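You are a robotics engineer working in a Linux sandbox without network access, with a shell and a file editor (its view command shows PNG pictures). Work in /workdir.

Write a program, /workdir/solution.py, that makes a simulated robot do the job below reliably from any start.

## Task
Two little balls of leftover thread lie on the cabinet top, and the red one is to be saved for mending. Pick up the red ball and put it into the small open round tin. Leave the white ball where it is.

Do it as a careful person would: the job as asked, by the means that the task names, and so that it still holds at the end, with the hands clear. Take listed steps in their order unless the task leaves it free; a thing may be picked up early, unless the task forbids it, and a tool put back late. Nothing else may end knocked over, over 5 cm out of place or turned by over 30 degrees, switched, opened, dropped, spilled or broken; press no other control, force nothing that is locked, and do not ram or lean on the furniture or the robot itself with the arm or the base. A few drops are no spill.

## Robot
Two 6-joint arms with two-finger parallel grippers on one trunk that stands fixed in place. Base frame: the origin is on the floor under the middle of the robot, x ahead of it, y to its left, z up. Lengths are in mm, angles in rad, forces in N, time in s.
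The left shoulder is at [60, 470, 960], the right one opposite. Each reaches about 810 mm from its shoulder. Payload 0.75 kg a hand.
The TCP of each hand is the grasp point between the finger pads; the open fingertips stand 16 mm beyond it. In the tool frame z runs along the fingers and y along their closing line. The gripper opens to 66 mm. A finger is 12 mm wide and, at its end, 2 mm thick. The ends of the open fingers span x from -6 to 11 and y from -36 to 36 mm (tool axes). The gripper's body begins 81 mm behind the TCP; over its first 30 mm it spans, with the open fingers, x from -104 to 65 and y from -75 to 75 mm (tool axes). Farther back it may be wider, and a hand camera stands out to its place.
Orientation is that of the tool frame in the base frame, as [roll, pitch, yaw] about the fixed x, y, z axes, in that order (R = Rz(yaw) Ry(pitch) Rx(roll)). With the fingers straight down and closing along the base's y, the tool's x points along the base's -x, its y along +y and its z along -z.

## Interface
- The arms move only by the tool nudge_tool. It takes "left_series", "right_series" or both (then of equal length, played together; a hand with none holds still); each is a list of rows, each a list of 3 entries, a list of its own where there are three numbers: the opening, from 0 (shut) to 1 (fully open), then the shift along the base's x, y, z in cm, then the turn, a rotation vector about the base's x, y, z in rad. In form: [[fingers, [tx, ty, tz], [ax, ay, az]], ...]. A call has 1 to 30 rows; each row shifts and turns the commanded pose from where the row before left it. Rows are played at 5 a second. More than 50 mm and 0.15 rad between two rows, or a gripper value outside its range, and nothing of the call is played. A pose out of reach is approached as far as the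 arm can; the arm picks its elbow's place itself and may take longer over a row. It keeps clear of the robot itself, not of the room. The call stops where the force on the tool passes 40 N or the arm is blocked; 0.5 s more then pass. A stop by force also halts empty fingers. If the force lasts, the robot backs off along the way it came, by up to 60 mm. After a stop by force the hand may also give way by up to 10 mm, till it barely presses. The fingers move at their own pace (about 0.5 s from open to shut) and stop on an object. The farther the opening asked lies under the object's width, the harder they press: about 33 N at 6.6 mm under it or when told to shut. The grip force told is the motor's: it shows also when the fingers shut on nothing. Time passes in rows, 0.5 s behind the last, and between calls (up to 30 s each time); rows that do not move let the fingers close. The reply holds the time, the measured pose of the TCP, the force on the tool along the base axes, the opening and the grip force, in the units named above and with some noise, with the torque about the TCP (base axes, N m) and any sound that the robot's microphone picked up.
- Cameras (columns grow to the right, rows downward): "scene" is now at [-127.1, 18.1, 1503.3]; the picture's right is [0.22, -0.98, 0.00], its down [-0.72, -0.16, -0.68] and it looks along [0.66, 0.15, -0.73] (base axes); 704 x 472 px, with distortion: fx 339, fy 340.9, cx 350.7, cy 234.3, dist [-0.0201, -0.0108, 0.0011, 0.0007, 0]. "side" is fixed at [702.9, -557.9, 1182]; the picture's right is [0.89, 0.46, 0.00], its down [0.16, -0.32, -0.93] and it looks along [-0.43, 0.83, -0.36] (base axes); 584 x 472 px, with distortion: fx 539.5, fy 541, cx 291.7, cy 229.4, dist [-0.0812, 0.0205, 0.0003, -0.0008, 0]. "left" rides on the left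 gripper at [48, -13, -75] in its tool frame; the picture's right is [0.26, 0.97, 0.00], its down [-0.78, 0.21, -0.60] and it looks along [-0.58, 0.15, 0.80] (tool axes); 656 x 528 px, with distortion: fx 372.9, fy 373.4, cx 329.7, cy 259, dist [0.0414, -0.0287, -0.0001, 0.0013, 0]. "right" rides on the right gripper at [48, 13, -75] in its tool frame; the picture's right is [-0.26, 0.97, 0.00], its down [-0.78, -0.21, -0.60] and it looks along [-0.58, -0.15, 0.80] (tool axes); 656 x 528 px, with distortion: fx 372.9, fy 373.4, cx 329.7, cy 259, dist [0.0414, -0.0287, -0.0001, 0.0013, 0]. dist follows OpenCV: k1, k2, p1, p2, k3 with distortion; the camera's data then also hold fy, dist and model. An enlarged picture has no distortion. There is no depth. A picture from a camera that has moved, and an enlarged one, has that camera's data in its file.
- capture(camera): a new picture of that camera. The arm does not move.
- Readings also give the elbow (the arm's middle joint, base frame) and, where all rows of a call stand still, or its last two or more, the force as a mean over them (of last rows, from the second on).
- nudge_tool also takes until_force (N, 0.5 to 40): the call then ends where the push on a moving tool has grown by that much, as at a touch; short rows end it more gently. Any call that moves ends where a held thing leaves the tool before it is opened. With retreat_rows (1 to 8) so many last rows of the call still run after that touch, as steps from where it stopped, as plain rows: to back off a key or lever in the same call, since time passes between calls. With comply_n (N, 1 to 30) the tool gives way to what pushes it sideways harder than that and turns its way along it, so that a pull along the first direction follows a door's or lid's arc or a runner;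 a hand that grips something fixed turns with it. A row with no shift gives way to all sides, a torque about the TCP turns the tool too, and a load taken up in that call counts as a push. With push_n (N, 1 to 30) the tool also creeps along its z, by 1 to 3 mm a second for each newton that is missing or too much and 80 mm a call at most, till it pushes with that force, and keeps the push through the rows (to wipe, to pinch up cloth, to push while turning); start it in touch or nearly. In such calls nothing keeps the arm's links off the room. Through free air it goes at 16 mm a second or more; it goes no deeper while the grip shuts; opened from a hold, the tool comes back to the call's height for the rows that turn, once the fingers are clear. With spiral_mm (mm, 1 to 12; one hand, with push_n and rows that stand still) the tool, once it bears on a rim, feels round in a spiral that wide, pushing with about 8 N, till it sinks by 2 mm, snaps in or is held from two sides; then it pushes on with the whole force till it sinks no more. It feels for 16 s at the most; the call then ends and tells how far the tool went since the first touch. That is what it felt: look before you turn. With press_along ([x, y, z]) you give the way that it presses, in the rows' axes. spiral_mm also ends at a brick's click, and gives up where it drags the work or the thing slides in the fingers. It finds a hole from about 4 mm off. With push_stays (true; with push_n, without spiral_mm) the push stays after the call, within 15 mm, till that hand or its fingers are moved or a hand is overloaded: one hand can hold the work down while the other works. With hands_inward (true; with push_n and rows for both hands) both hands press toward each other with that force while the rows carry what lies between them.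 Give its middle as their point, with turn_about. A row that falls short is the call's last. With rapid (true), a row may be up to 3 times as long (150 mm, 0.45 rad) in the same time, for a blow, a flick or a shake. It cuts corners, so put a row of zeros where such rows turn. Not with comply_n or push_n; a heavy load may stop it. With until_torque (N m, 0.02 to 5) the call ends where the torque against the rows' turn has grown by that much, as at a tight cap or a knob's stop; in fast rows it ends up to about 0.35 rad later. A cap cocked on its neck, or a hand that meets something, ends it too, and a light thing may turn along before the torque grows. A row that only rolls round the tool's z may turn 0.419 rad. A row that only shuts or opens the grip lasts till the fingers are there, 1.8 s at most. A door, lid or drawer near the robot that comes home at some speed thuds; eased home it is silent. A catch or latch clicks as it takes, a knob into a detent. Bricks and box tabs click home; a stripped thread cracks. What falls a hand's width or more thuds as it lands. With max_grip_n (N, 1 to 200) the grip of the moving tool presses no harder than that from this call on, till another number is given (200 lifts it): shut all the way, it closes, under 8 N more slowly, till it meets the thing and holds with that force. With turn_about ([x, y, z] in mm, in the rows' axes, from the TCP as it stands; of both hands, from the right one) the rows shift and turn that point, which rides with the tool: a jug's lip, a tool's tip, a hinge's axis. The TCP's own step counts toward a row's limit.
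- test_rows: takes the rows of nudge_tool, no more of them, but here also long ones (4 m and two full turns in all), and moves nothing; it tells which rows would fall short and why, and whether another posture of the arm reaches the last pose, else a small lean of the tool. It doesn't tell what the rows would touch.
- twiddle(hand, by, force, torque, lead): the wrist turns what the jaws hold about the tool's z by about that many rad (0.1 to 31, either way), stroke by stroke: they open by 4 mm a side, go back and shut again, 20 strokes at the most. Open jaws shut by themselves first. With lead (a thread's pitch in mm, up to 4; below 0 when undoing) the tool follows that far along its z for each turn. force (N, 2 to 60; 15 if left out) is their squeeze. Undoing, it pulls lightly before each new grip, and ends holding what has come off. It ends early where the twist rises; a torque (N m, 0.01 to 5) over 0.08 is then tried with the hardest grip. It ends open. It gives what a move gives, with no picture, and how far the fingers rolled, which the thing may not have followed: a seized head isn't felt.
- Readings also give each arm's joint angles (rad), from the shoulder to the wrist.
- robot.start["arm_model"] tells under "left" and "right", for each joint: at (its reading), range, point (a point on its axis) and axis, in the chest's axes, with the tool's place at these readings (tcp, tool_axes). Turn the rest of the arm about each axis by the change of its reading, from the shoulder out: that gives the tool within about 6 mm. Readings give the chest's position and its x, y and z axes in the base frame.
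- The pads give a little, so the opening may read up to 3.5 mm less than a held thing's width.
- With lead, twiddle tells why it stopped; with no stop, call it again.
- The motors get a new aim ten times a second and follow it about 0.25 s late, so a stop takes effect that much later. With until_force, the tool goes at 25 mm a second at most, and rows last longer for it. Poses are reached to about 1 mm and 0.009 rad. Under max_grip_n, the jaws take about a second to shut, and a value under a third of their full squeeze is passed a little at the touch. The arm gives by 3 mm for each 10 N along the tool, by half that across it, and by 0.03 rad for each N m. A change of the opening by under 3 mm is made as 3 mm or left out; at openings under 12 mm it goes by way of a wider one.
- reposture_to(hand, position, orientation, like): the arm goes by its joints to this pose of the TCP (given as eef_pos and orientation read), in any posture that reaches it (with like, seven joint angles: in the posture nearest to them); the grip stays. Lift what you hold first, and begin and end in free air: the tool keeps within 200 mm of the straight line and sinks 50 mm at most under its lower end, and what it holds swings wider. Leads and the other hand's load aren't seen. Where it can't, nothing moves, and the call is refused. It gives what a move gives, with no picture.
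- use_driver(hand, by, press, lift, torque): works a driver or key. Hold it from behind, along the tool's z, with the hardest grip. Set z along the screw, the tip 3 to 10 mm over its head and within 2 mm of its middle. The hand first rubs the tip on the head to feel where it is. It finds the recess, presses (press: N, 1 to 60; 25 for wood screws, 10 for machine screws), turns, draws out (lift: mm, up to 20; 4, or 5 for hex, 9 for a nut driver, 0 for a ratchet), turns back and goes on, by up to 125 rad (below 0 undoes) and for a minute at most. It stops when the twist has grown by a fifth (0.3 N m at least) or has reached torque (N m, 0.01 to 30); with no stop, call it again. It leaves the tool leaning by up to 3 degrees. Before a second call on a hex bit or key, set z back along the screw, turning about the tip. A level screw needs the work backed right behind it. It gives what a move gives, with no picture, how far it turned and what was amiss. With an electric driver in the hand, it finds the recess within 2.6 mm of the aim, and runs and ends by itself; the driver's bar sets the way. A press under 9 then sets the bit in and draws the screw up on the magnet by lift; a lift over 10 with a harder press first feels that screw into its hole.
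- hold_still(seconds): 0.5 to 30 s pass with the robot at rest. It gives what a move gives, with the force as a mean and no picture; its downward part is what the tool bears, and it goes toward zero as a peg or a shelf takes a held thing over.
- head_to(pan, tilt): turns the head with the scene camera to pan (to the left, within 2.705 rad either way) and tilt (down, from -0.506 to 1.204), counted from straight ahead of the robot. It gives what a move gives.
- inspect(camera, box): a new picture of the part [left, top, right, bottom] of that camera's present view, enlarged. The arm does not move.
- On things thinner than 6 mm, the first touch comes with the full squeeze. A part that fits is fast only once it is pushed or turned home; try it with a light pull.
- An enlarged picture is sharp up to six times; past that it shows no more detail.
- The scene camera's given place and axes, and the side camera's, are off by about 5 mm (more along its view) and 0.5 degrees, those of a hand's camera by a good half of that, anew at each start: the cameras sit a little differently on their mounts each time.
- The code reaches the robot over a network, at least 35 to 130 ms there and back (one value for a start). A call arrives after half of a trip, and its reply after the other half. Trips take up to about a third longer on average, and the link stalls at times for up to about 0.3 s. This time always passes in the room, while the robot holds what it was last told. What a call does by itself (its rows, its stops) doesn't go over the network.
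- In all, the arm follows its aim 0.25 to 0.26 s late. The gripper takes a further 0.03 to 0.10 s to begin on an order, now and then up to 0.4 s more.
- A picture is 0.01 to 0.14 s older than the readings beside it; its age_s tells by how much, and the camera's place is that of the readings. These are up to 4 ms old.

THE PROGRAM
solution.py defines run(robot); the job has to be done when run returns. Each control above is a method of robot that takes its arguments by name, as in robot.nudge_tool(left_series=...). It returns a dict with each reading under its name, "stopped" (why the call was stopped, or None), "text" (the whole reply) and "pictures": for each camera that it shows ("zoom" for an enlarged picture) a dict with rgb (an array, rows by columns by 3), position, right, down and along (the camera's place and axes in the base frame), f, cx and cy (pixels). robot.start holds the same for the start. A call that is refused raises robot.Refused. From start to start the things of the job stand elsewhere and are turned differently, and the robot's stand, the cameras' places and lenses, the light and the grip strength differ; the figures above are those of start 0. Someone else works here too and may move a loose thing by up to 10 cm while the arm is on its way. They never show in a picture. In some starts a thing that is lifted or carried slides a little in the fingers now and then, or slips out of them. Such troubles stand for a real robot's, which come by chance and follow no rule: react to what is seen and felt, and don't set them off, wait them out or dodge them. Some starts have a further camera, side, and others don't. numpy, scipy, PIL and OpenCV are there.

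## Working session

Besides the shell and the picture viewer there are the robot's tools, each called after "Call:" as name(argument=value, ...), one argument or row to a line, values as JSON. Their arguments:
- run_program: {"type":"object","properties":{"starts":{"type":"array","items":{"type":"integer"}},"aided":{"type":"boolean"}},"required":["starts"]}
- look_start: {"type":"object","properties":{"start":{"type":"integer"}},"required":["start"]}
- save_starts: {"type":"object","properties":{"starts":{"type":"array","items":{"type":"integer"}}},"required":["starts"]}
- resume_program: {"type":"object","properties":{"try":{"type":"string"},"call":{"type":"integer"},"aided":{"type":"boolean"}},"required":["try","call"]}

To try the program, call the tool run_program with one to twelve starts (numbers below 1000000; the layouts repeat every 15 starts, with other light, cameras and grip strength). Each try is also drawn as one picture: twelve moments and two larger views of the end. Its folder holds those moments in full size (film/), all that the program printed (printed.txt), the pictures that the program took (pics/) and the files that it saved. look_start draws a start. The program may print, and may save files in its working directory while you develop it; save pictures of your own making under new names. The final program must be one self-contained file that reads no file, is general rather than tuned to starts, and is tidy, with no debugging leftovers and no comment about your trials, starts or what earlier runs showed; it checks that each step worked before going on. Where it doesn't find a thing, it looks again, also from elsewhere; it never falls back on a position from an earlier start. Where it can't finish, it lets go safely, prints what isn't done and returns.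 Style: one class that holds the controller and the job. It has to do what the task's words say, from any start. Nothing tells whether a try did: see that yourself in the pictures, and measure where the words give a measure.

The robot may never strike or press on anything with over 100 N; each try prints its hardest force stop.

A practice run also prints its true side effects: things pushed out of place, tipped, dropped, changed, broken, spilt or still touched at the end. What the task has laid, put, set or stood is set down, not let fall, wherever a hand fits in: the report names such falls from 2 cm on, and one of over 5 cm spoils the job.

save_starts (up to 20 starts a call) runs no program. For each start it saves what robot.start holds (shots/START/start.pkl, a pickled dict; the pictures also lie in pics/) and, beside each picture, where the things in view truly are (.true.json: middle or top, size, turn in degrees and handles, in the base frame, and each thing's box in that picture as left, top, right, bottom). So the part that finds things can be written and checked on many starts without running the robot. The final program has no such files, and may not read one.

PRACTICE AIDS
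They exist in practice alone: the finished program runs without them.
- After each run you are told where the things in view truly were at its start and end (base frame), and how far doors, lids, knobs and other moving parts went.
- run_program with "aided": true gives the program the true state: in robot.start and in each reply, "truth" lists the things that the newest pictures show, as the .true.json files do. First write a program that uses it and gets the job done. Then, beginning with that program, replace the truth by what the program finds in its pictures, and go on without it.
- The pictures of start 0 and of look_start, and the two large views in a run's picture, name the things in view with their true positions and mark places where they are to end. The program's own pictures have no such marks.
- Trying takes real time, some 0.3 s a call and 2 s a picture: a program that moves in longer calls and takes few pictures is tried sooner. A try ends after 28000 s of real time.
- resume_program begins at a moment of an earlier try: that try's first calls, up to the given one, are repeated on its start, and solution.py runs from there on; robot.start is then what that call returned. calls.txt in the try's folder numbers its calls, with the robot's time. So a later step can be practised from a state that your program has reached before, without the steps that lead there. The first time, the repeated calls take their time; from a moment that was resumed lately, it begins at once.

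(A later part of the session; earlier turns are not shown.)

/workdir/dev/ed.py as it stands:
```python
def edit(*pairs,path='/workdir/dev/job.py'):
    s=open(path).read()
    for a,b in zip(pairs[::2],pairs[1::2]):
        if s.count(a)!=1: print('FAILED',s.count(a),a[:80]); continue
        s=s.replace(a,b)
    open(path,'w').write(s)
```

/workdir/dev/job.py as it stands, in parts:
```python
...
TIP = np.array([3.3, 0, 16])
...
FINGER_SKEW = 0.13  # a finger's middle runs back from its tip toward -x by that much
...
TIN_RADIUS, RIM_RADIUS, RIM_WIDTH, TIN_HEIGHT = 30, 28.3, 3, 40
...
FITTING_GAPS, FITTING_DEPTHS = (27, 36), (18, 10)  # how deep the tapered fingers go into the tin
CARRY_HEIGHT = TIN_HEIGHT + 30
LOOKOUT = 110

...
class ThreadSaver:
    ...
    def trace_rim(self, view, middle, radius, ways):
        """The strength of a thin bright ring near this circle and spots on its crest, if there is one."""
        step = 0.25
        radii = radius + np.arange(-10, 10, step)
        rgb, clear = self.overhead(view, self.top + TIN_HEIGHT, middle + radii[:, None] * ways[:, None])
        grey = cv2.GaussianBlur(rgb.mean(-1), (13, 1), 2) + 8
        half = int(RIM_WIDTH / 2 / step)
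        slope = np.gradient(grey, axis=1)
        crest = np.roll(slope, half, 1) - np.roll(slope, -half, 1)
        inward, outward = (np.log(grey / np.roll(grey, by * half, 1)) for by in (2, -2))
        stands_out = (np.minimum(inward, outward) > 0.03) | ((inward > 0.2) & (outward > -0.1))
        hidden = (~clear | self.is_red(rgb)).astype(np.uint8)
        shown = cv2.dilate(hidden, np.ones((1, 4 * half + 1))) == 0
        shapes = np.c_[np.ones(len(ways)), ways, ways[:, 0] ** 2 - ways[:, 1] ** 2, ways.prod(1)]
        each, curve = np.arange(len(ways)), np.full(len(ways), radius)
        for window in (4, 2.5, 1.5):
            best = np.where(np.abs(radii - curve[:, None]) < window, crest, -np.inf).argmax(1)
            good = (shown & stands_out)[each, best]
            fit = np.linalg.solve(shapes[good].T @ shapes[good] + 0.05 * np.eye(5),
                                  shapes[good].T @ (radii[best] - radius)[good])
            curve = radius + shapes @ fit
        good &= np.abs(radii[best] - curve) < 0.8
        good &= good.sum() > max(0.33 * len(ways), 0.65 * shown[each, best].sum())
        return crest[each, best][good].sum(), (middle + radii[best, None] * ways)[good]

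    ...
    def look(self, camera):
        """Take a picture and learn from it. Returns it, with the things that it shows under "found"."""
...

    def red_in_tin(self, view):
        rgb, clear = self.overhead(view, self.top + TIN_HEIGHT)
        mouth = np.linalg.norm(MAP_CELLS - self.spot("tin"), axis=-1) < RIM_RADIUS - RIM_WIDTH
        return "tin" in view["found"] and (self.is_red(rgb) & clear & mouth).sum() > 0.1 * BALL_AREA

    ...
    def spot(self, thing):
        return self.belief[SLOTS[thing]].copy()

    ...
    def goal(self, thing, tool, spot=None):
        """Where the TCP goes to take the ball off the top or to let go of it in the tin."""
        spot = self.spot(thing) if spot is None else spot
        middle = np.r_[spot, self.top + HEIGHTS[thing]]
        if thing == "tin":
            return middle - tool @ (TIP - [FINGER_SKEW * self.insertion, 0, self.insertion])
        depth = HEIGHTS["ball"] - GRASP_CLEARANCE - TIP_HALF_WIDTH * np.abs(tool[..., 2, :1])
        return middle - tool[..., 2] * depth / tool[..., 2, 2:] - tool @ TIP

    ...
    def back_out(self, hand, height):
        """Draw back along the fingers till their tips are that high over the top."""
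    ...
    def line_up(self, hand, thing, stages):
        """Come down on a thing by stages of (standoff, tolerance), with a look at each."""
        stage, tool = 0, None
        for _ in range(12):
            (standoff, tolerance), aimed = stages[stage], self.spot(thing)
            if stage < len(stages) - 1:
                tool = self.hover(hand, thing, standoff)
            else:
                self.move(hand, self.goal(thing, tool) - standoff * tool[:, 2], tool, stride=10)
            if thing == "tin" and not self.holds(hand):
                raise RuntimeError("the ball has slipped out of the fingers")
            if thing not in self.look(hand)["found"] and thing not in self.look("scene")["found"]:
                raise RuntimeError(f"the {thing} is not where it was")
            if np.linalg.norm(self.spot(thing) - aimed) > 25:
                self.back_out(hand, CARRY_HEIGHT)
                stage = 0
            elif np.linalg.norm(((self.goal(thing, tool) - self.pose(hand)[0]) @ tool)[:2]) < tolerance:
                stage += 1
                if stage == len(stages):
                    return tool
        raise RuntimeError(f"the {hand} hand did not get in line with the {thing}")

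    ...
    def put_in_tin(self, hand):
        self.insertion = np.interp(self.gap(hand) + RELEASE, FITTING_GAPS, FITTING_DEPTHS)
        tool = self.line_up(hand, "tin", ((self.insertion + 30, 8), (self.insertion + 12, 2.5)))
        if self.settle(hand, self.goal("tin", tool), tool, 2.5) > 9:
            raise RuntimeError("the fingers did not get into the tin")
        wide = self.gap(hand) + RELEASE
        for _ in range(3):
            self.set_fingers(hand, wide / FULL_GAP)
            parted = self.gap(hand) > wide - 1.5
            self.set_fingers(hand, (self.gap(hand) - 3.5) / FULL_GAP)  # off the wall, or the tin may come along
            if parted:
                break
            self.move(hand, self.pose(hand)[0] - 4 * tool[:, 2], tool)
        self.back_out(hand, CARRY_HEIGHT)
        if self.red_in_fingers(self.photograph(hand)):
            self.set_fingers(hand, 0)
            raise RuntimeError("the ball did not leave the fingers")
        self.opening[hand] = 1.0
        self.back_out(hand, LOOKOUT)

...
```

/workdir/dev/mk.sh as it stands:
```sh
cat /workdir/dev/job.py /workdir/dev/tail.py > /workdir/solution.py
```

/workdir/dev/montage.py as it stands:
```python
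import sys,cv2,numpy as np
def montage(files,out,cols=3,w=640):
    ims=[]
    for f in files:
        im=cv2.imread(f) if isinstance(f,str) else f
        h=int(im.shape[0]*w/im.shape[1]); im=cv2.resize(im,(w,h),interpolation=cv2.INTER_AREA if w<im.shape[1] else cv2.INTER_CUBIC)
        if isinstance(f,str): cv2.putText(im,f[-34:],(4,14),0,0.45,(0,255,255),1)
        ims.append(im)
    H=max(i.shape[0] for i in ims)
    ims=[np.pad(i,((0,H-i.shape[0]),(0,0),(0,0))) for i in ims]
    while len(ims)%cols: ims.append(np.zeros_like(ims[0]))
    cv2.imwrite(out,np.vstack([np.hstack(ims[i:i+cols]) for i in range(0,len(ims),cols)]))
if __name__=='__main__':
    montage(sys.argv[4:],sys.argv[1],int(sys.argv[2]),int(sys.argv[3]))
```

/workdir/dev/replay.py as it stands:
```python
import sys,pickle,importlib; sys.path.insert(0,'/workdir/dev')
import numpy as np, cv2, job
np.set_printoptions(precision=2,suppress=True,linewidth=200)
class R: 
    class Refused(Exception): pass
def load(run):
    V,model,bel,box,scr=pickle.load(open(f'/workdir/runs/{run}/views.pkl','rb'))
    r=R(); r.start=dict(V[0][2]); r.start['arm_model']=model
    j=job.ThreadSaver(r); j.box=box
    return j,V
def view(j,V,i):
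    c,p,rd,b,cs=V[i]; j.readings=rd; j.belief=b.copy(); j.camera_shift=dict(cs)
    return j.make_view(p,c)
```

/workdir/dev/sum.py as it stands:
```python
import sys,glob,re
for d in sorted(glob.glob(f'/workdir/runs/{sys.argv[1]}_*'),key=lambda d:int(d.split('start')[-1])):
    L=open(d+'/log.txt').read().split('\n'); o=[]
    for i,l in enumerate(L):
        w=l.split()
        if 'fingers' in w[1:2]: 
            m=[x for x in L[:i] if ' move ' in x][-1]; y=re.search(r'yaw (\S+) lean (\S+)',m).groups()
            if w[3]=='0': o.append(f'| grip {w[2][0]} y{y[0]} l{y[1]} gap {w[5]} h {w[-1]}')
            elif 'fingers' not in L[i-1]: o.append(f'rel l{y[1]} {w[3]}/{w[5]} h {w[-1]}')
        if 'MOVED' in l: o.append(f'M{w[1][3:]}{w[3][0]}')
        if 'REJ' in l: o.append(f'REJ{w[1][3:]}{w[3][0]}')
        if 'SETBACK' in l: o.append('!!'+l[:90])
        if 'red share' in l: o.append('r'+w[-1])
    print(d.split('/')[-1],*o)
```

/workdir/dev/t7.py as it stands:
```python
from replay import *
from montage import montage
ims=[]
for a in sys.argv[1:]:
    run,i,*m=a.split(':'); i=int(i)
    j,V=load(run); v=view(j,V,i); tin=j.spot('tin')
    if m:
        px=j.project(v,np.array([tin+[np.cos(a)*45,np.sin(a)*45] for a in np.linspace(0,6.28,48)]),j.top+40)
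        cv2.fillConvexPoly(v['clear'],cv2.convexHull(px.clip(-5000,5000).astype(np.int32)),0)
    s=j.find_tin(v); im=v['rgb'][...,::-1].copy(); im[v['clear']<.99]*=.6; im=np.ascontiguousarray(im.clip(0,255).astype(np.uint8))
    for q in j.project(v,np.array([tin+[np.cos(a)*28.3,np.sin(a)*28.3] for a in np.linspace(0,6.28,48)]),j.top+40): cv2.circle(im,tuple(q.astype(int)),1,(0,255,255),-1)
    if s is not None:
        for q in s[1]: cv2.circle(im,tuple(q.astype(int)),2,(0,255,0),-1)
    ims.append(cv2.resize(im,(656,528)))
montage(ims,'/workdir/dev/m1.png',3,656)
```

View /workdir/dev/m1.png

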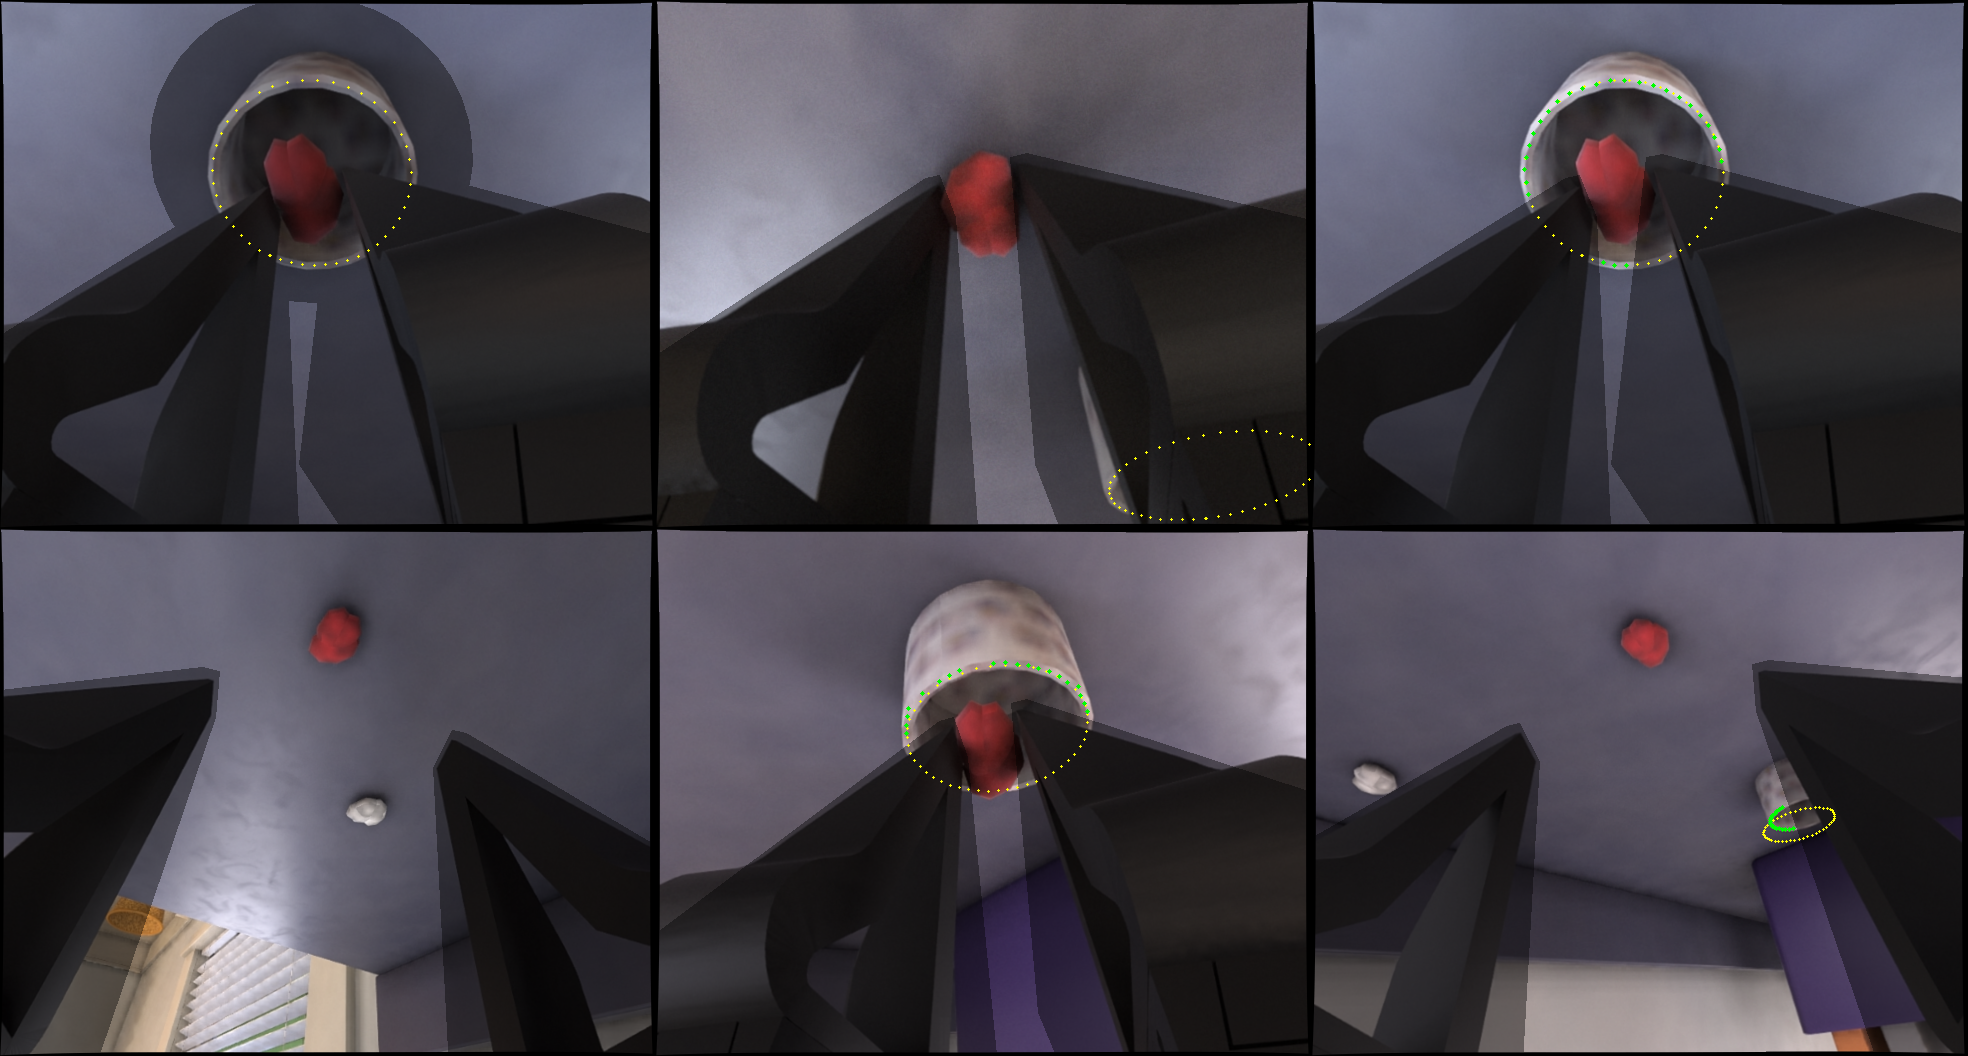

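```bash
cd /workdir/dev && grep -n "see#" ../runs/008_start7/log.txt | tail -6; grep -n "see#" ../runs/009_start12/log.txt | tail -5; python3 t7.py 008_start7:10 008_start7:11 009_start12:9 009_start13:9 009_start13:20 009_start13:21
```

```text
31:  40.2    see#10 left ball 1 w chi 0.5   [546.6 105.5] top 769.8 hd 1.7 nw 177
33:  42.4    see#11 left ball 1 w chi 0.4   [547.  105.4] top 770.6 hd 1.7 nw 178
41:  55.7    see#13 left tin 31 w chi 3.3   [412.5 233.2] top 773.3 hd 0.6 
43:  57.6    see#14 left tin 25 w chi 2.5   [412.8 233.4] top 774.5 hd 0.5 
51:  68.6    see#16 left tin 48 w chi 1.7   [412.8 233.2] top 774.3 hd 0.5 
52:  68.6    see#16 left ball 1 w chi 0.9 MOVED  [411.  235.2] top 774.3 hd 0.5 nw 4
16:  24.0    see#6 left ball 1 w chi 0.5   [420.   10.8] top 771.0 hd 1.4 nw 75
26:  39.8    see#8 left tin 28 w chi 2.3   [468.8 165.1] top 770.6 hd 0.9 
28:  41.6    see#9 left tin 25 w chi 3.6   [468.6 165.5] top 769.9 hd 0.7 
38:  54.1    see#11 left tin 48 w chi 1.6   [468.6 165.6] top 770.0 hd 0.6 
39:  54.1    see#11 left ball 1 w chi 0.7 MOVED  [465.3 169.7] top 770.0 hd 0.6 nw 23
```

View /workdir/dev/m1.png

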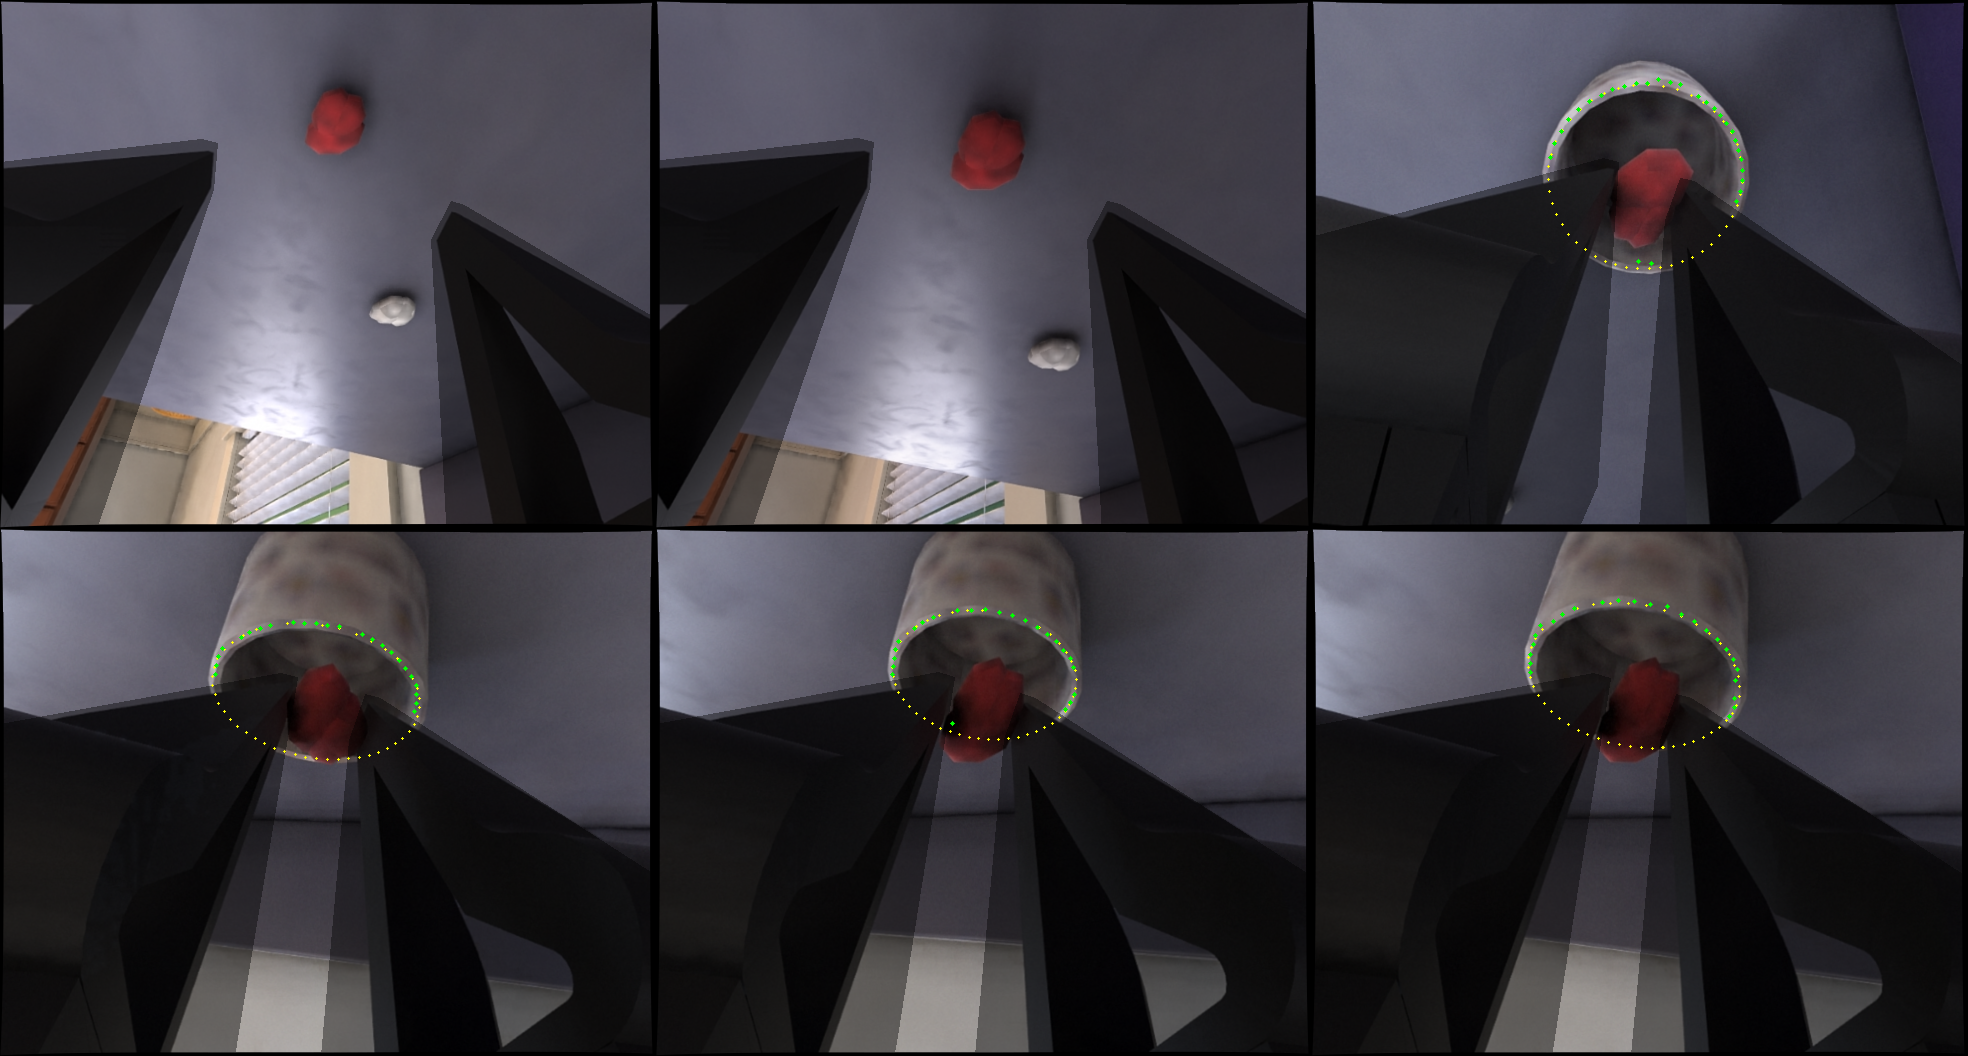

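```bash
cd /workdir/dev && python3 - <<'E'
import sys; sys.path.insert(0,'/workdir/dev')
from ed import edit
edit('''shapes[good].T @ shapes[good] + 0.05 * np.eye(5)''','''shapes[good].T @ shapes[good] + np.diag([0.05, 0.05, 0.05, 2, 0.5])''',path='job.py')
edit('''            if thing not in self.look(hand)["found"] and thing not in self.look("scene")["found"]:
                raise RuntimeError(f"the {thing} is not where it was")
            if np.linalg.norm(self.spot(thing) - aimed) > 25:
''','''            if not self.sights(hand, thing):
                self.back_out(hand, LOOKOUT)
                if not self.sights(hand, thing):
                    raise RuntimeError(f"the {thing} is not where it was")
                stage = 0
            elif np.linalg.norm(self.spot(thing) - aimed) > 25:
''',path='job.py')
edit('''    def red_in_tin(self, view):''','''    def sights(self, hand, thing):
        """Look for a thing with the hand's camera and, failing that, with the head's."""
        return any(thing in self.look(camera)["found"] for camera in (hand, "scene"))

    def red_in_tin(self, view):''',path='job.py')
edit('''            return middle - tool @ (TIP - [FINGER_SKEW * self.insertion, 0, self.insertion])
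''','''            depth = self.insertion - LEAN_ALLOWANCE * tool[..., 2, :1] ** 2
            return middle + depth * (tool @ [FINGER_SKEW, 0, 1]) - tool @ TIP
''',path='job.py')
edit('''CARRY_HEIGHT = TIN_HEIGHT + 30
''','''LEAN_ALLOWANCE = 10  # and how much less deep when they lean
CARRY_HEIGHT = TIN_HEIGHT + 30
''',path='job.py')
edit('''((self.insertion + 30, 8), (self.insertion + 12, 2.5))''','''((self.insertion + 36, 8), (self.insertion + 12, 2.5))''',path='job.py')
E
python3 t6.py 007 008 009 && cd .. && sh dev/mk.sh
```

```text
007_start1 #2l d27.2 n48 (34,0.7) (30,0.4) #11l d2.7 n21 #12l d3.0 n48
007_start4 (28,0.2) (29,0.1) (22,0.1)
008_start0 #4r d66.9 n45 FP#4r [630.22 144.48] n36 #5r d20.2 n18 #6r d18.4 n16 (29,0.3) (31,0.1) (24,0.3) (29,0.1)
008_start2 (28,0.1) (24,0.1) (27,0.2) (34,0.3)
008_start3 (28,0.2) (28,0.2) (36,1.0)
008_start5 #2r d26.7 n48 (20,0.7) (26,0.4) (26,0.4) (38,0.4)
008_start6 (29,0.6) (27,0.1) (35,0.9)
008_start7 (32,1.1) #14l d2.5 n29 (36,0.2)
009_start10 (28,0.1) (30,0.2) (35,0.6)
009_start11 (30,1.0) (28,0.3) (32,2.2)
009_start12 (31,0.9) (29,1.6) (34,0.3)
009_start13 (29,0.2) (24,1.2) #11s MISS vis1.00 (22,0.1) (25,1.0) #22l d5.3 n37 #23l d5.9 n48
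009_start14 (26,0.4) (30,0.2) (35,0.3)
009_start15 (30,0.5) (28,0.1) (33,2.5) #11l d2.9 n44
009_start8 (19,0.7) #10s MISS vis1.00 #13l d19.2 n48 #14l d4.2 n48 (32,0.7) (28,0.9) (30,0.4) (37,0.4)
009_start9 (29,0.4) (26,0.1) (27,0.4) (23,0.1) (38,0.2)
```

Call:
run_program(
  starts=[100,101,102,103,104,105,106,107,108,109,110,111],
)

```text
start 100: the program ran to its end; ended at 55 s after 40 calls; force stops 0; side effects: none; picture: runs/010_start100/film.png
truly, at the start (base frame, mm): thread tangle middle [279.0, -126.0, 779.0], turned -125.0 degrees; snap tin top [387.0, -86.0, 776.0], turned 22.0 degrees; snap tin middle [387.0, -86.0, 792.0], turned 22.0 degrees; thread tangle middle [471.0, -160.0, 779.0], turned -90.0 degrees; pattern binder middle [500.0, 410.0, 903.0], turned -90.0 degrees; pattern binder middle [550.0, 410.0, 913.0], turned -90.0 degrees; file box middle [520.0, 410.0, 872.0], turned -90.0 degrees
truly, at the end (base frame, mm): thread tangle middle [386.0, -87.0, 783.0], turned -93.0 degrees; snap tin top [387.0, -86.0, 776.0], turned 22.0 degrees; pattern binder middle [500.0, 410.0, 903.0], turned -90.0 degrees; pattern binder middle [550.0, 410.0, 913.0], turned -90.0 degrees; file box middle [520.0, 410.0, 872.0], turned -90.0 degrees; pattern binder middle [600.0, 410.0, 948.0], turned -90.0 degrees; snap tin middle [387.0, -86.0, 792.0], turned 22.0 degrees; thread tangle middle [471.0, -160.0, 779.0], turned -90.0 degrees
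truly, parts that move: right credenza door turns from 0 (shut) to 105 (open) degrees: 0 at the start, 0 to 0 on the way, 0 at the end
Done: the red ball lies in the tin.

start 101: the program ran to its end; ended at 58 s after 40 calls; force stops 0; side effects: none; picture: runs/010_start101/film.png
truly, at the start (base frame, mm): thread tangle middle [622.0, -150.0, 779.0], turned -90.0 degrees; snap tin top [528.0, -13.0, 776.0], turned -36.0 degrees; snap tin middle [528.0, -13.0, 792.0], turned -36.0 degrees; pattern binder middle [500.0, 360.0, 903.0], turned -90.0 degrees; pattern binder middle [550.0, 360.0, 913.0], turned -90.0 degrees; file box middle [520.0, 360.0, 872.0], turned -90.0 degrees; pattern binder middle [600.0, 360.0, 948.0], turned -90.0 degrees
truly, at the end (base frame, mm): thread tangle middle [530.0, -10.0, 783.0], turned -76.0 degrees; snap tin top [527.0, -12.0, 776.0], turned -37.0 degrees; pattern binder middle [500.0, 360.0, 903.0], turned -90.0 degrees; pattern binder middle [550.0, 360.0, 913.0], turned -90.0 degrees; file box middle [520.0, 360.0, 872.0], turned -90.0 degrees; pattern binder middle [600.0, 360.0, 948.0], turned -90.0 degrees
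Done: the red ball lies in the tin.

start 102: the program ran to its end; ended at 61 s after 42 calls; force stops 0; side effects: none; picture: runs/010_start102/film.png
truly, at the start (base frame, mm): thread tangle middle [425.0, 11.0, 779.0], turned -118.0 degrees; snap tin top [472.0, 166.0, 776.0], turned 45.0 degrees; pattern binder middle [550.0, 410.0, 903.0], turned -90.0 degrees; snap tin middle [472.0, 166.0, 792.0], turned 45.0 degrees; pattern binder middle [600.0, 410.0, 913.0], turned -90.0 degrees; thread tangle middle [630.0, -69.0, 779.0], turned -90.0 degrees; file box middle [570.0, 410.0, 872.0], turned -90.0 degrees; pattern binder middle [650.0, 410.0, 948.0], turned -90.0 degrees
truly, at the end (base frame, mm): thread tangle middle [471.0, 167.0, 783.0], turned -143.0 degrees; snap tin top [472.0, 166.0, 776.0], turned 45.0 degrees; pattern binder middle [550.0, 410.0, 903.0], turned -90.0 degrees; snap tin middle [472.0, 166.0, 792.0], turned 45.0 degrees; pattern binder middle [600.0, 410.0, 913.0], turned -90.0 degrees; file box middle [570.0, 410.0, 872.0], turned -90.0 degrees
truly, parts that move: right credenza door turns from 0 (shut) to 105 (open) degrees: 0 at the start, 0 to 0 on the way, 0 at the end
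Done: the red ball lies in the tin.

start 103: the program ran to its end; ended at 60 s after 40 calls; force stops 0; side effects: none; picture: runs/010_start103/film.png
truly, at the start (base frame, mm): thread tangle middle [512.0, 3.0, 779.0], turned -91.0 degrees; snap tin top [616.0, 100.0, 776.0], turned -90.0 degrees; pattern binder middle [500.0, 460.0, 903.0], turned -90.0 degrees; pattern binder middle [550.0, 460.0, 913.0], turned -90.0 degrees; pattern binder middle [600.0, 460.0, 948.0], turned -90.0 degrees; file box middle [520.0, 460.0, 872.0], turned -90.0 degrees; snap tin middle [616.0, 100.0, 792.0], turned -90.0 degrees
truly, at the end (base frame, mm): thread tangle middle [620.0, 98.0, 783.0], turned -92.0 degrees; snap tin top [616.0, 100.0, 776.0], turned -90.0 degrees; pattern binder middle [500.0, 460.0, 903.0], turned -90.0 degrees; pattern binder middle [550.0, 460.0, 913.0], turned -90.0 degrees; file box middle [520.0, 460.0, 872.0], turned -90.0 degrees; pattern binder middle [600.0, 460.0, 948.0], turned -90.0 degrees
Done: the red ball lies in the tin.

start 104: the program ran to its end; ended at 54 s after 40 calls; force stops 0; side effects: none; picture: runs/010_start104/film.png
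truly, at the start (base frame, mm): thread tangle middle [314.0, -111.0, 779.0], turned -85.0 degrees; snap tin top [479.0, -149.0, 776.0], turned 30.0 degrees; snap tin middle [479.0, -149.0, 792.0], turned 30.0 degrees; thread tangle middle [530.0, -262.0, 779.0], turned -90.0 degrees; pattern binder middle [450.0, 410.0, 903.0], turned -90.0 degrees; pattern binder middle [500.0, 410.0, 913.0], turned -90.0 degrees; file box middle [470.0, 410.0, 872.0], turned -90.0 degrees; pattern binder middle [550.0, 410.0, 948.0], turned -90.0 degrees
truly, at the end (base frame, mm): thread tangle middle [480.0, -151.0, 783.0], turned -83.0 degrees; snap tin top [480.0, -150.0, 776.0], turned 27.0 degrees; pattern binder middle [450.0, 410.0, 903.0], turned -90.0 degrees; pattern binder middle [500.0, 410.0, 913.0], turned -90.0 degrees; file box middle [470.0, 410.0, 872.0], turned -90.0 degrees; pattern binder middle [550.0, 410.0, 948.0], turned -90.0 degrees; snap tin middle [480.0, -150.0, 792.0], turned 27.0 degrees; thread tangle middle [530.0, -262.0, 779.0], turned -90.0 degrees
truly, parts that move: right credenza door turns from 0 (shut) to 105 (open) degrees: 0 at the start, 0 to 0 on the way, 0 at the end
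Done: the red ball lies in the tin.

start 105: the program ran to its end; ended at 65 s after 46 calls; force stops 0; side effects: none; picture: runs/010_start105/film.png
truly, at the start (base frame, mm): thread tangle middle [562.0, -55.0, 779.0], turned 164.0 degrees; snap tin top [565.0, 150.0, 776.0], turned 10.0 degrees; pattern binder middle [550.0, 460.0, 903.0], turned -90.0 degrees; snap tin middle [565.0, 150.0, 792.0], turned 10.0 degrees; pattern binder middle [600.0, 460.0, 913.0], turned -90.0 degrees; file box middle [570.0, 460.0, 872.0], turned -90.0 degrees; pattern binder middle [650.0, 460.0, 948.0], turned -90.0 degrees
truly, at the end (base frame, mm): thread tangle middle [553.0, 159.0, 783.0], turned -179.0 degrees; snap tin top [562.0, 151.0, 776.0], turned 8.0 degrees; pattern binder middle [550.0, 460.0, 903.0], turned -90.0 degrees; pattern binder middle [600.0, 460.0, 913.0], turned -90.0 degrees; file box middle [570.0, 460.0, 872.0], turned -90.0 degrees
Done: the red ball lies in the tin.

start 106: the program ran to its end; ended at 56 s after 41 calls; force stops 0; side effects: none; picture: runs/010_start106/film.png
truly, at the start (base frame, mm): thread tangle middle [426.0, 54.0, 779.0], turned -162.0 degrees; snap tin top [427.0, 229.0, 776.0], turned -49.0 degrees; pattern binder middle [550.0, 460.0, 903.0], turned -90.0 degrees; pattern binder middle [600.0, 460.0, 913.0], turned -90.0 degrees; thread tangle middle [433.0, -110.0, 779.0], turned -90.0 degrees; pattern binder middle [650.0, 460.0, 948.0], turned -90.0 degrees; file box middle [570.0, 460.0, 872.0], turned -90.0 degrees; snap tin middle [427.0, 229.0, 792.0], turned -49.0 degrees
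truly, at the end (base frame, mm): thread tangle middle [426.0, 230.0, 783.0], turned -163.0 degrees; snap tin top [427.0, 229.0, 776.0], turned -49.0 degrees; snap tin middle [427.0, 229.0, 792.0], turned -49.0 degrees; pattern binder middle [550.0, 460.0, 903.0], turned -90.0 degrees; pattern binder middle [600.0, 460.0, 913.0], turned -90.0 degrees; thread tangle middle [433.0, -110.0, 779.0], turned -90.0 degrees; file box middle [570.0, 460.0, 872.0], turned -90.0 degrees
truly, parts that move: right credenza door turns from 0 (shut) to 105 (open) degrees: 0 at the start, 0 to 0 on the way, 0 at the end
Done: the red ball lies in the tin.

start 107: the program ran to its end; ended at 59 s after 40 calls; force stops 0; side effects: none; picture: runs/010_start107/film.png
truly, at the start (base frame, mm): thread tangle middle [427.0, -112.0, 779.0], turned 171.0 degrees; snap tin top [505.0, -151.0, 776.0], turned -102.0 degrees; snap tin middle [505.0, -151.0, 792.0], turned -102.0 degrees; thread tangle middle [580.0, -279.0, 779.0], turned -90.0 degrees
truly, at the end (base frame, mm): thread tangle middle [504.0, -153.0, 783.0], turned 109.0 degrees; snap tin top [506.0, -151.0, 776.0], turned -102.0 degrees; pattern binder middle [500.0, 410.0, 903.0], turned -90.0 degrees; pattern binder middle [550.0, 410.0, 913.0], turned -90.0 degrees; file box middle [520.0, 410.0, 872.0], turned -90.0 degrees; pattern binder middle [600.0, 410.0, 948.0], turned -90.0 degrees; snap tin middle [506.0, -151.0, 792.0], turned -102.0 degrees
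truly, parts that move: right credenza door turns from 0 (shut) to 105 (open) degrees: 0 at the start, 0 to 0 on the way, 0 at the end
Done: the red ball lies in the tin.

start 108: the program ran to its end; ended at 56 s after 40 calls; force stops 0; side effects: none; picture: runs/010_start108/film.png
truly, at the start (base frame, mm): thread tangle middle [300.0, -155.0, 779.0], turned 39.0 degrees; snap tin top [247.0, 57.0, 776.0], turned 142.0 degrees; snap tin middle [247.0, 57.0, 792.0], turned 142.0 degrees; thread tangle middle [366.0, -110.0, 779.0], turned -90.0 degrees
truly, at the end (base frame, mm): thread tangle middle [246.0, 58.0, 783.0], turned 91.0 degrees; snap tin top [247.0, 58.0, 776.0], turned 142.0 degrees; pattern binder middle [450.0, 460.0, 903.0], turned -90.0 degrees; pattern binder middle [500.0, 460.0, 913.0], turned -90.0 degrees; file box middle [470.0, 460.0, 872.0], turned -90.0 degrees; pattern binder middle [550.0, 460.0, 948.0], turned -90.0 degrees; thread tangle middle [366.0, -110.0, 779.0], turned -90.0 degrees; snap tin middle [247.0, 58.0, 792.0], turned 142.0 degrees
truly, parts that move: right credenza door turns from 0 (shut) to 105 (open) degrees: 0 at the start, 0 to 0 on the way, 0 at the end
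Done: the red ball lies in the tin.

start 109: the program ran to its end; ended at 57 s after 41 calls; force stops 0; side effects: none; picture: runs/010_start109/film.png
truly, at the start (base frame, mm): thread tangle middle [329.0, -99.0, 779.0], turned -116.0 degrees; snap tin top [416.0, -60.0, 776.0], turned -33.0 degrees; snap tin middle [416.0, -60.0, 792.0], turned -33.0 degrees; pattern binder middle [450.0, 410.0, 903.0], turned -90.0 degrees; thread tangle middle [530.0, -222.0, 779.0], turned -90.0 degrees; pattern binder middle [500.0, 410.0, 913.0], turned -90.0 degrees; file box middle [470.0, 410.0, 872.0], turned -90.0 degrees; pattern binder middle [550.0, 410.0, 948.0], turned -90.0 degrees
truly, at the end (base frame, mm): thread tangle middle [413.0, -60.0, 783.0], turned -82.0 degrees; snap tin top [416.0, -60.0, 776.0], turned -33.0 degrees; pattern binder middle [450.0, 410.0, 903.0], turned -90.0 degrees; pattern binder middle [500.0, 410.0, 913.0], turned -90.0 degrees; file box middle [470.0, 410.0, 872.0], turned -90.0 degrees; pattern binder middle [550.0, 410.0, 948.0], turned -90.0 degrees; thread tangle middle [530.0, -222.0, 779.0], turned -90.0 degrees; snap tin middle [416.0, -60.0, 792.0], turned -33.0 degrees
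Done: the red ball lies in the tin.

start 110: the program ran to its end; ended at 55 s after 40 calls; force stops 0; side effects: none; picture: runs/010_start110/film.png
truly, at the start (base frame, mm): thread tangle middle [426.0, -166.0, 779.0], turned -9.0 degrees; snap tin top [432.0, -71.0, 776.0], turned 41.0 degrees; snap tin middle [432.0, -71.0, 792.0], turned 41.0 degrees; thread tangle middle [580.0, -237.0, 779.0], turned -90.0 degrees; pattern binder middle [500.0, 460.0, 903.0], turned -90.0 degrees
truly, at the end (base frame, mm): thread tangle middle [433.0, -71.0, 783.0], turned -41.0 degrees; snap tin top [432.0, -71.0, 776.0], turned 42.0 degrees; pattern binder middle [500.0, 460.0, 903.0], turned -90.0 degrees; pattern binder middle [550.0, 460.0, 913.0], turned -90.0 degrees; file box middle [520.0, 460.0, 872.0], turned -90.0 degrees; pattern binder middle [600.0, 460.0, 948.0], turned -90.0 degrees; snap tin middle [432.0, -71.0, 792.0], turned 42.0 degrees
truly, parts that move: right credenza door turns from 0 (shut) to 105 (open) degrees: 0 at the start, 0 to 0 on the way, 0 at the end
Done: the red ball lies in the tin.

start 111: the program ran to its end; ended at 54 s after 40 calls; force stops 0; side effects: none; picture: runs/010_start111/film.png
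truly, at the start (base frame, mm): thread tangle middle [248.0, -11.0, 779.0], turned 111.0 degrees; snap tin top [349.0, -24.0, 776.0], turned 39.0 degrees; thread tangle middle [383.0, -160.0, 779.0], turned -90.0 degrees; snap tin middle [349.0, -24.0, 792.0], turned 39.0 degrees; pattern binder middle [450.0, 410.0, 903.0], turned -90.0 degrees; pattern binder middle [500.0, 410.0, 913.0], turned -90.0 degrees; pattern binder middle [550.0, 410.0, 948.0], turned -90.0 degrees; file box middle [470.0, 410.0, 872.0], turned -90.0 degrees
truly, at the end (base frame, mm): thread tangle middle [346.0, -27.0, 783.0], turned 123.0 degrees; snap tin top [349.0, -24.0, 776.0], turned 40.0 degrees; pattern binder middle [450.0, 410.0, 903.0], turned -90.0 degrees; pattern binder middle [500.0, 410.0, 913.0], turned -90.0 degrees; file box middle [470.0, 410.0, 872.0], turned -90.0 degrees; pattern binder middle [550.0, 410.0, 948.0], turned -90.0 degrees; thread tangle middle [383.0, -160.0, 779.0], turned -90.0 degrees; snap tin middle [349.0, -24.0, 792.0], turned 40.0 degrees
Done: the red ball lies in the tin.
```

```bash
cd /workdir && python3 dev/sum.py 010; grep -h "see#1 " runs/010_start1*/log.txt; cat runs/010_start105/log.txt
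```

```text
010_start100 | grip r y7 l-3 gap 21.2 h 3.3 r0.99 rel l-0 27.2/26.8 h 21.6 r0.00 M#11b
010_start101 | grip r y12 l20 gap 21.4 h 6.9 r0.81 rel l23 26.7/26.5 h 26.6 r0.00 M#11b
010_start102 | grip l y-17 l3 gap 21.9 h 2.4 r1.00 rel l-0 27.9/27.9 h 25.8 r0.00 M#11b
010_start103 | grip l y-34 l20 gap 19.4 h 3.1 r0.91 rel l29 24.0/24.1 h 25.4 r0.00 M#11b
010_start104 | grip r y21 l-0 gap 21.1 h 2.1 r0.99 rel l-0 27.1/27.1 h 23.4 r0.00 M#11b
010_start105 | grip l y-52 l40 gap 22.0 h 9.4 r0.32 rel l6 27.2/24.8 h 19.2 rel l6 27.2/26.8 h 25.6 r0.00 M#12t M#12b
010_start106 | grip l y-60 l-0 gap 21.3 h 1.2 r1.00 rel l-0 24.7/25.5 h 21.7 r0.00 M#11b
010_start107 | grip r y108 l-3 gap 19.0 h 1.1 r1.00 rel l-0 24.8/24.8 h 20.6 r0.00 M#11b
010_start108 | grip r y-28 l-0 gap 20.2 h 0.8 r0.99 rel l-3 26.2/26.2 h 22.5 r0.00 M#11b
010_start109 | grip r y-3 l-0 gap 18.8 h 2.5 r0.99 rel l-0 24.5/24.5 h 22.8 r0.00 M#11b
010_start110 | grip r y86 l-0 gap 21.5 h 2.1 r1.00 rel l-0 27.5/27.8 h 22.5 r0.00 M#11b
010_start111 | grip r y33 l-6 gap 20.7 h 5.6 r0.91 rel l-0 26.7/26.6 h 22.3 r0.00 M#11b
   9.9    see#1 scene tin 48 w chi 0.6   [376.4 -74.5] top 776.2  
   9.9    see#1 scene ball 1 w chi 0.1   [ 268.4 -114.8] top 776.2  nw 67
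  10.7    see#1 scene tin 47 w chi 0.7   [534.5 -17.3] top 782.1  
  10.7    see#1 scene ball 1 w chi 0.4   [ 628.5 -153.7] top 782.1  nw 99
  10.5    see#1 scene tin 46 w chi 0.6   [464.9 170.4] top 776.4  
  10.5    see#1 scene ball 1 w chi 0.2   [419.2  15.8] top 776.4  nw 74
  10.8    see#1 scene tin 47 w chi 0.9   [609.8  96.7] top 777.5  
  10.8    see#1 scene ball 1 w chi 0.3   [504.8   0.9] top 777.5  nw 100
   9.9    see#1 scene tin 48 w chi 0.8   [ 481.7 -149.4] top 779.6  
   9.9    see#1 scene ball 1 w chi 0.1   [ 317.5 -111.2] top 779.6  nw 107
  10.5    see#1 scene tin 45 w chi 0.9   [556.4 158.5] top 776.1  
  10.5    see#1 scene ball 1 w chi 0.3   [552.5 -44.5] top 776.2  nw 178
  10.1    see#1 scene tin 47 w chi 0.7   [423.6 231.1] top 767.8  
  10.1    see#1 scene ball 1 w chi 0.2   [421.1  57.2] top 767.8  nw 27
  10.1    see#1 scene tin 47 w chi 0.6   [ 505.8 -146.2] top 775.3  
  10.1    see#1 scene ball 1 w chi 0.2   [ 428.  -107.2] top 775.4  nw 5
  10.2    see#1 scene tin 48 w chi 0.5   [252.4  47.6] top 780.3  
  10.2    see#1 scene ball 1 w chi 0.1   [ 304.4 -164.2] top 780.3  nw 52
  10.4    see#1 scene tin 46 w chi 0.6   [411.8 -55. ] top 778.5  
  10.4    see#1 scene ball 1 w chi 0.1   [324.8 -94.2] top 778.5  nw 76
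  10.5    see#1 scene tin 47 w chi 0.5   [432.9 -63.5] top 775.8  
  10.5    see#1 scene ball 1 w chi 0.2   [ 426.7 -158.4] top 775.8  nw 1
  10.7    see#1 scene tin 48 w chi 0.5   [350.9 -32.3] top 782.5  
  10.7    see#1 scene ball 1 w chi 0.1   [251.1 -17.2] top 782.5  nw 125
   2.4 move l [ 245.   227.9 1040. ] yaw -40 lean -0 d 110 err [-1.7 -0.2  3. ] rot 7 gap 66.1 F [8.5, -10.4, 4.9]
   4.2 move l [ 230  330 1080] yaw -40 lean -0 d 110 err [-0.6  2.8  2.1] rot 7 gap 66.1 F [7.7, -7.6, 5.0]
   6.6 move r [ 245.  -117.5 1040. ] yaw 40 lean -0 d 90 err [ 1.9 -1.3  1.4] rot 14 gap 66.1 F [9.2, 14.9, 4.8]
   9.2 move r [ 230 -330 1080] yaw 40 lean -0 d 215 err [-3.4 -0.6  1.3] rot 13 gap 66.1 F [7.9, 8.1, 5.1]
  10.5    see#1 scene tin 45 w chi 0.9   [556.4 158.5] top 776.1  
  10.5    see#1 scene ball 1 w chi 0.3   [552.5 -44.5] top 776.2  nw 178
  13.6 move l [ 245  100 1040] yaw -40 lean -0 d 237 err [  1.5  -3.7 -11.7] rot 26 gap 66.1 F [-7.1, 14.8, -7.6]
  13.6    see#2 left ball 1 w chi 1.7   [552.1 -48.7] top 781.2 hd 14.0 nw 170
  17.3 move l [547.5 159.  928.8] yaw -33 lean 6 d 322 err [-2.6  2.9 -5.1] rot 16 gap 66.1 F [-25.4, 16.0, -6.1]
  17.3    see#3 left tin 48 w chi 1.9   [560.9 153.3] top 768.8 hd 1.6 
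  19.9 move l [498.3  -1.  873.6] yaw -41 lean 40 d 178 err [ 0.2  0.8 -5.4] rot 9 gap 66.1 F [4.1, -4.3, 4.9]
  19.9    see#4 left ball 1 w chi 0.1   [557.2 -52.1] top 768.6 hd 1.4 nw 170
  21.7 move l [527.3 -13.6 839. ] yaw -52 lean 40 d 44 err [-2.5  0.2  0.3] rot 12 gap 66.1 F [-16.2, 15.1, 2.3]
  21.7    see#5 left ball 1 w chi 0.0   [557.7 -52.4] top 768.5 hd 1.4 nw 166
  23.8 move l [542.4 -32.8 810.7] yaw -52 lean 40 d 39 err [ 1.1  3.7 -1.6] rot 10 gap 66.1 F [-18.4, 20.9, 3.4]
  23.8    see#6 left ball 1 w chi 1.2   [558.9 -53.8] top 767.6 hd 1.2 nw 161
  25.3 move l [543.7 -34.2 809.7] yaw -52 lean 40 d 5 err [ 0.6 -1.3  0.4] rot 8 gap 66.1 F [-20.6, 20.1, 3.1]
  25.3    see#7 left ball 1 w chi 0.0   [558.6 -53.4] top 767.6 hd 1.2 nw 166
  27.2 move l [551.2 -43.9 793.2] yaw -52 lean 40 d 20 err [-1.2  0.9 -0.1] rot 2 gap 50.0 F [-20.5, 22.8, 5.0]
  28.9 move l [554.4 -48.  787.1] yaw -52 lean 40 d 9 err [ 0.7 -0.9  0.3] rot 1 gap 50.0 F [-22.2, 24.8, 4.3]
  29.9 settled [ 1.9 -1.9  4.7]
  33.1 fingers left 0 gap 22.0 force 5.7 tip h 9.4
  34.5 move l [548.2 -39.9 806.8] yaw -52 lean 41 d 21 err [-2.8  1.1 -5.8] rot 17 gap 21.2 F [22.6, -24.8, -8.0]
  34.5 red share 0.32
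  36.8 move l [519.3  -5.4 852. ] yaw -52 lean 40 d 66 err [ 2.3 -1.7  4.2] rot 5 gap 21.2 F [17.8, -19.8, -4.6]
  39.2 move l [558.2 153.8 859.5] yaw -38 lean 6 d 165 err [-1.5  0.2  1.8] rot 13 gap 21.2 F [-24.5, 14.9, -1.4]
  39.2    see#9 left tin 31 w chi 2.5   [562.6 148.9] top 766.0 hd 0.9 
  41.0 move l [561.2 150.  834.1] yaw -38 lean 6 d 27 err [ 0.6 -1.   1.4] rot 7 gap 21.2 F [-24.1, 16.7, 0.1]
  41.0    see#10 left tin 30 w chi 1.1   [562.5 148.8] top 765.7 hd 0.6 
  42.8 move l [562.8 148.6 812.1] yaw -38 lean 6 d 23 err [-2.2  2.3  0.1] rot 10 gap 21.2 F [2.2, -2.1, 4.3]
  44.4 move l [563.4 148.1 804.1] yaw -38 lean 6 d 9 err [ 2.6 -0.2 -0.7] rot 5 gap 21.2 F [-23.5, 15.9, 1.4]
  45.6 move l [563.4 148.1 804.1] yaw -38 lean 6 d 3 err [-0.7 -0.2 -1.7] rot 2 gap 21.2 F [28.4, -18.8, -3.7]
  46.6 settled [-1.5  0.2 -3.1]
  48.0 fingers left 27.2 gap 24.8 force 0.1 tip h 19.2
  49.6 fingers left 21.3 gap 21.8 force 0.0 tip h 19.1
  50.8 move l [560.7 149.2 805. ] yaw -38 lean 6 d 4 err [ 0.  -0.1  1. ] rot 7 gap 21.8 F [19.0, -11.3, -5.6]
  52.2 fingers left 27.2 gap 26.8 force 0.1 tip h 25.6
  53.6 fingers left 23.3 gap 22.9 force 0.0 tip h 25.5
  55.4 move l [556.4 152.  852. ] yaw -38 lean 6 d 45 err [ 3.6 -3.3  1.1] rot 12 gap 22.9 F [-2.6, 1.4, -8.2]
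  55.4 red share 0.00
  57.5 move l [556.7 151.4 892. ] yaw -38 lean 6 d 39 err [-0.2 -0.4 -1.1] rot 2 gap 66.1 F [-1.7, 1.5, -7.7]
  58.8 move l [554.8 154.9 913.5] yaw -38 lean 6 d 23 err [ 2.6 -1.2  6.8] rot 6 gap 66.1 F [-8.1, 4.8, -7.4]
  58.8    see#12 left tin 43 w chi 0.4 MOVED  [559.4 149.3] top 765.6 hd 0.6 
  58.8    see#12 left ball 1 w chi 1.1 MOVED  [552.  156.7] top 765.6 hd 0.6 nw 176
  62.6 move l [ 245.   153.7 1040. ] yaw -40 lean -0 d 335 err [-1.7  2.2  9.1] rot 15 gap 66.1 F [8.3, -13.0, 3.2]
  64.8 move l [ 230  330 1080] yaw -40 lean -0 d 177 err [2.1 0.7 4.9] rot 17 gap 66.1 F [7.2, -8.0, 5.7]
```

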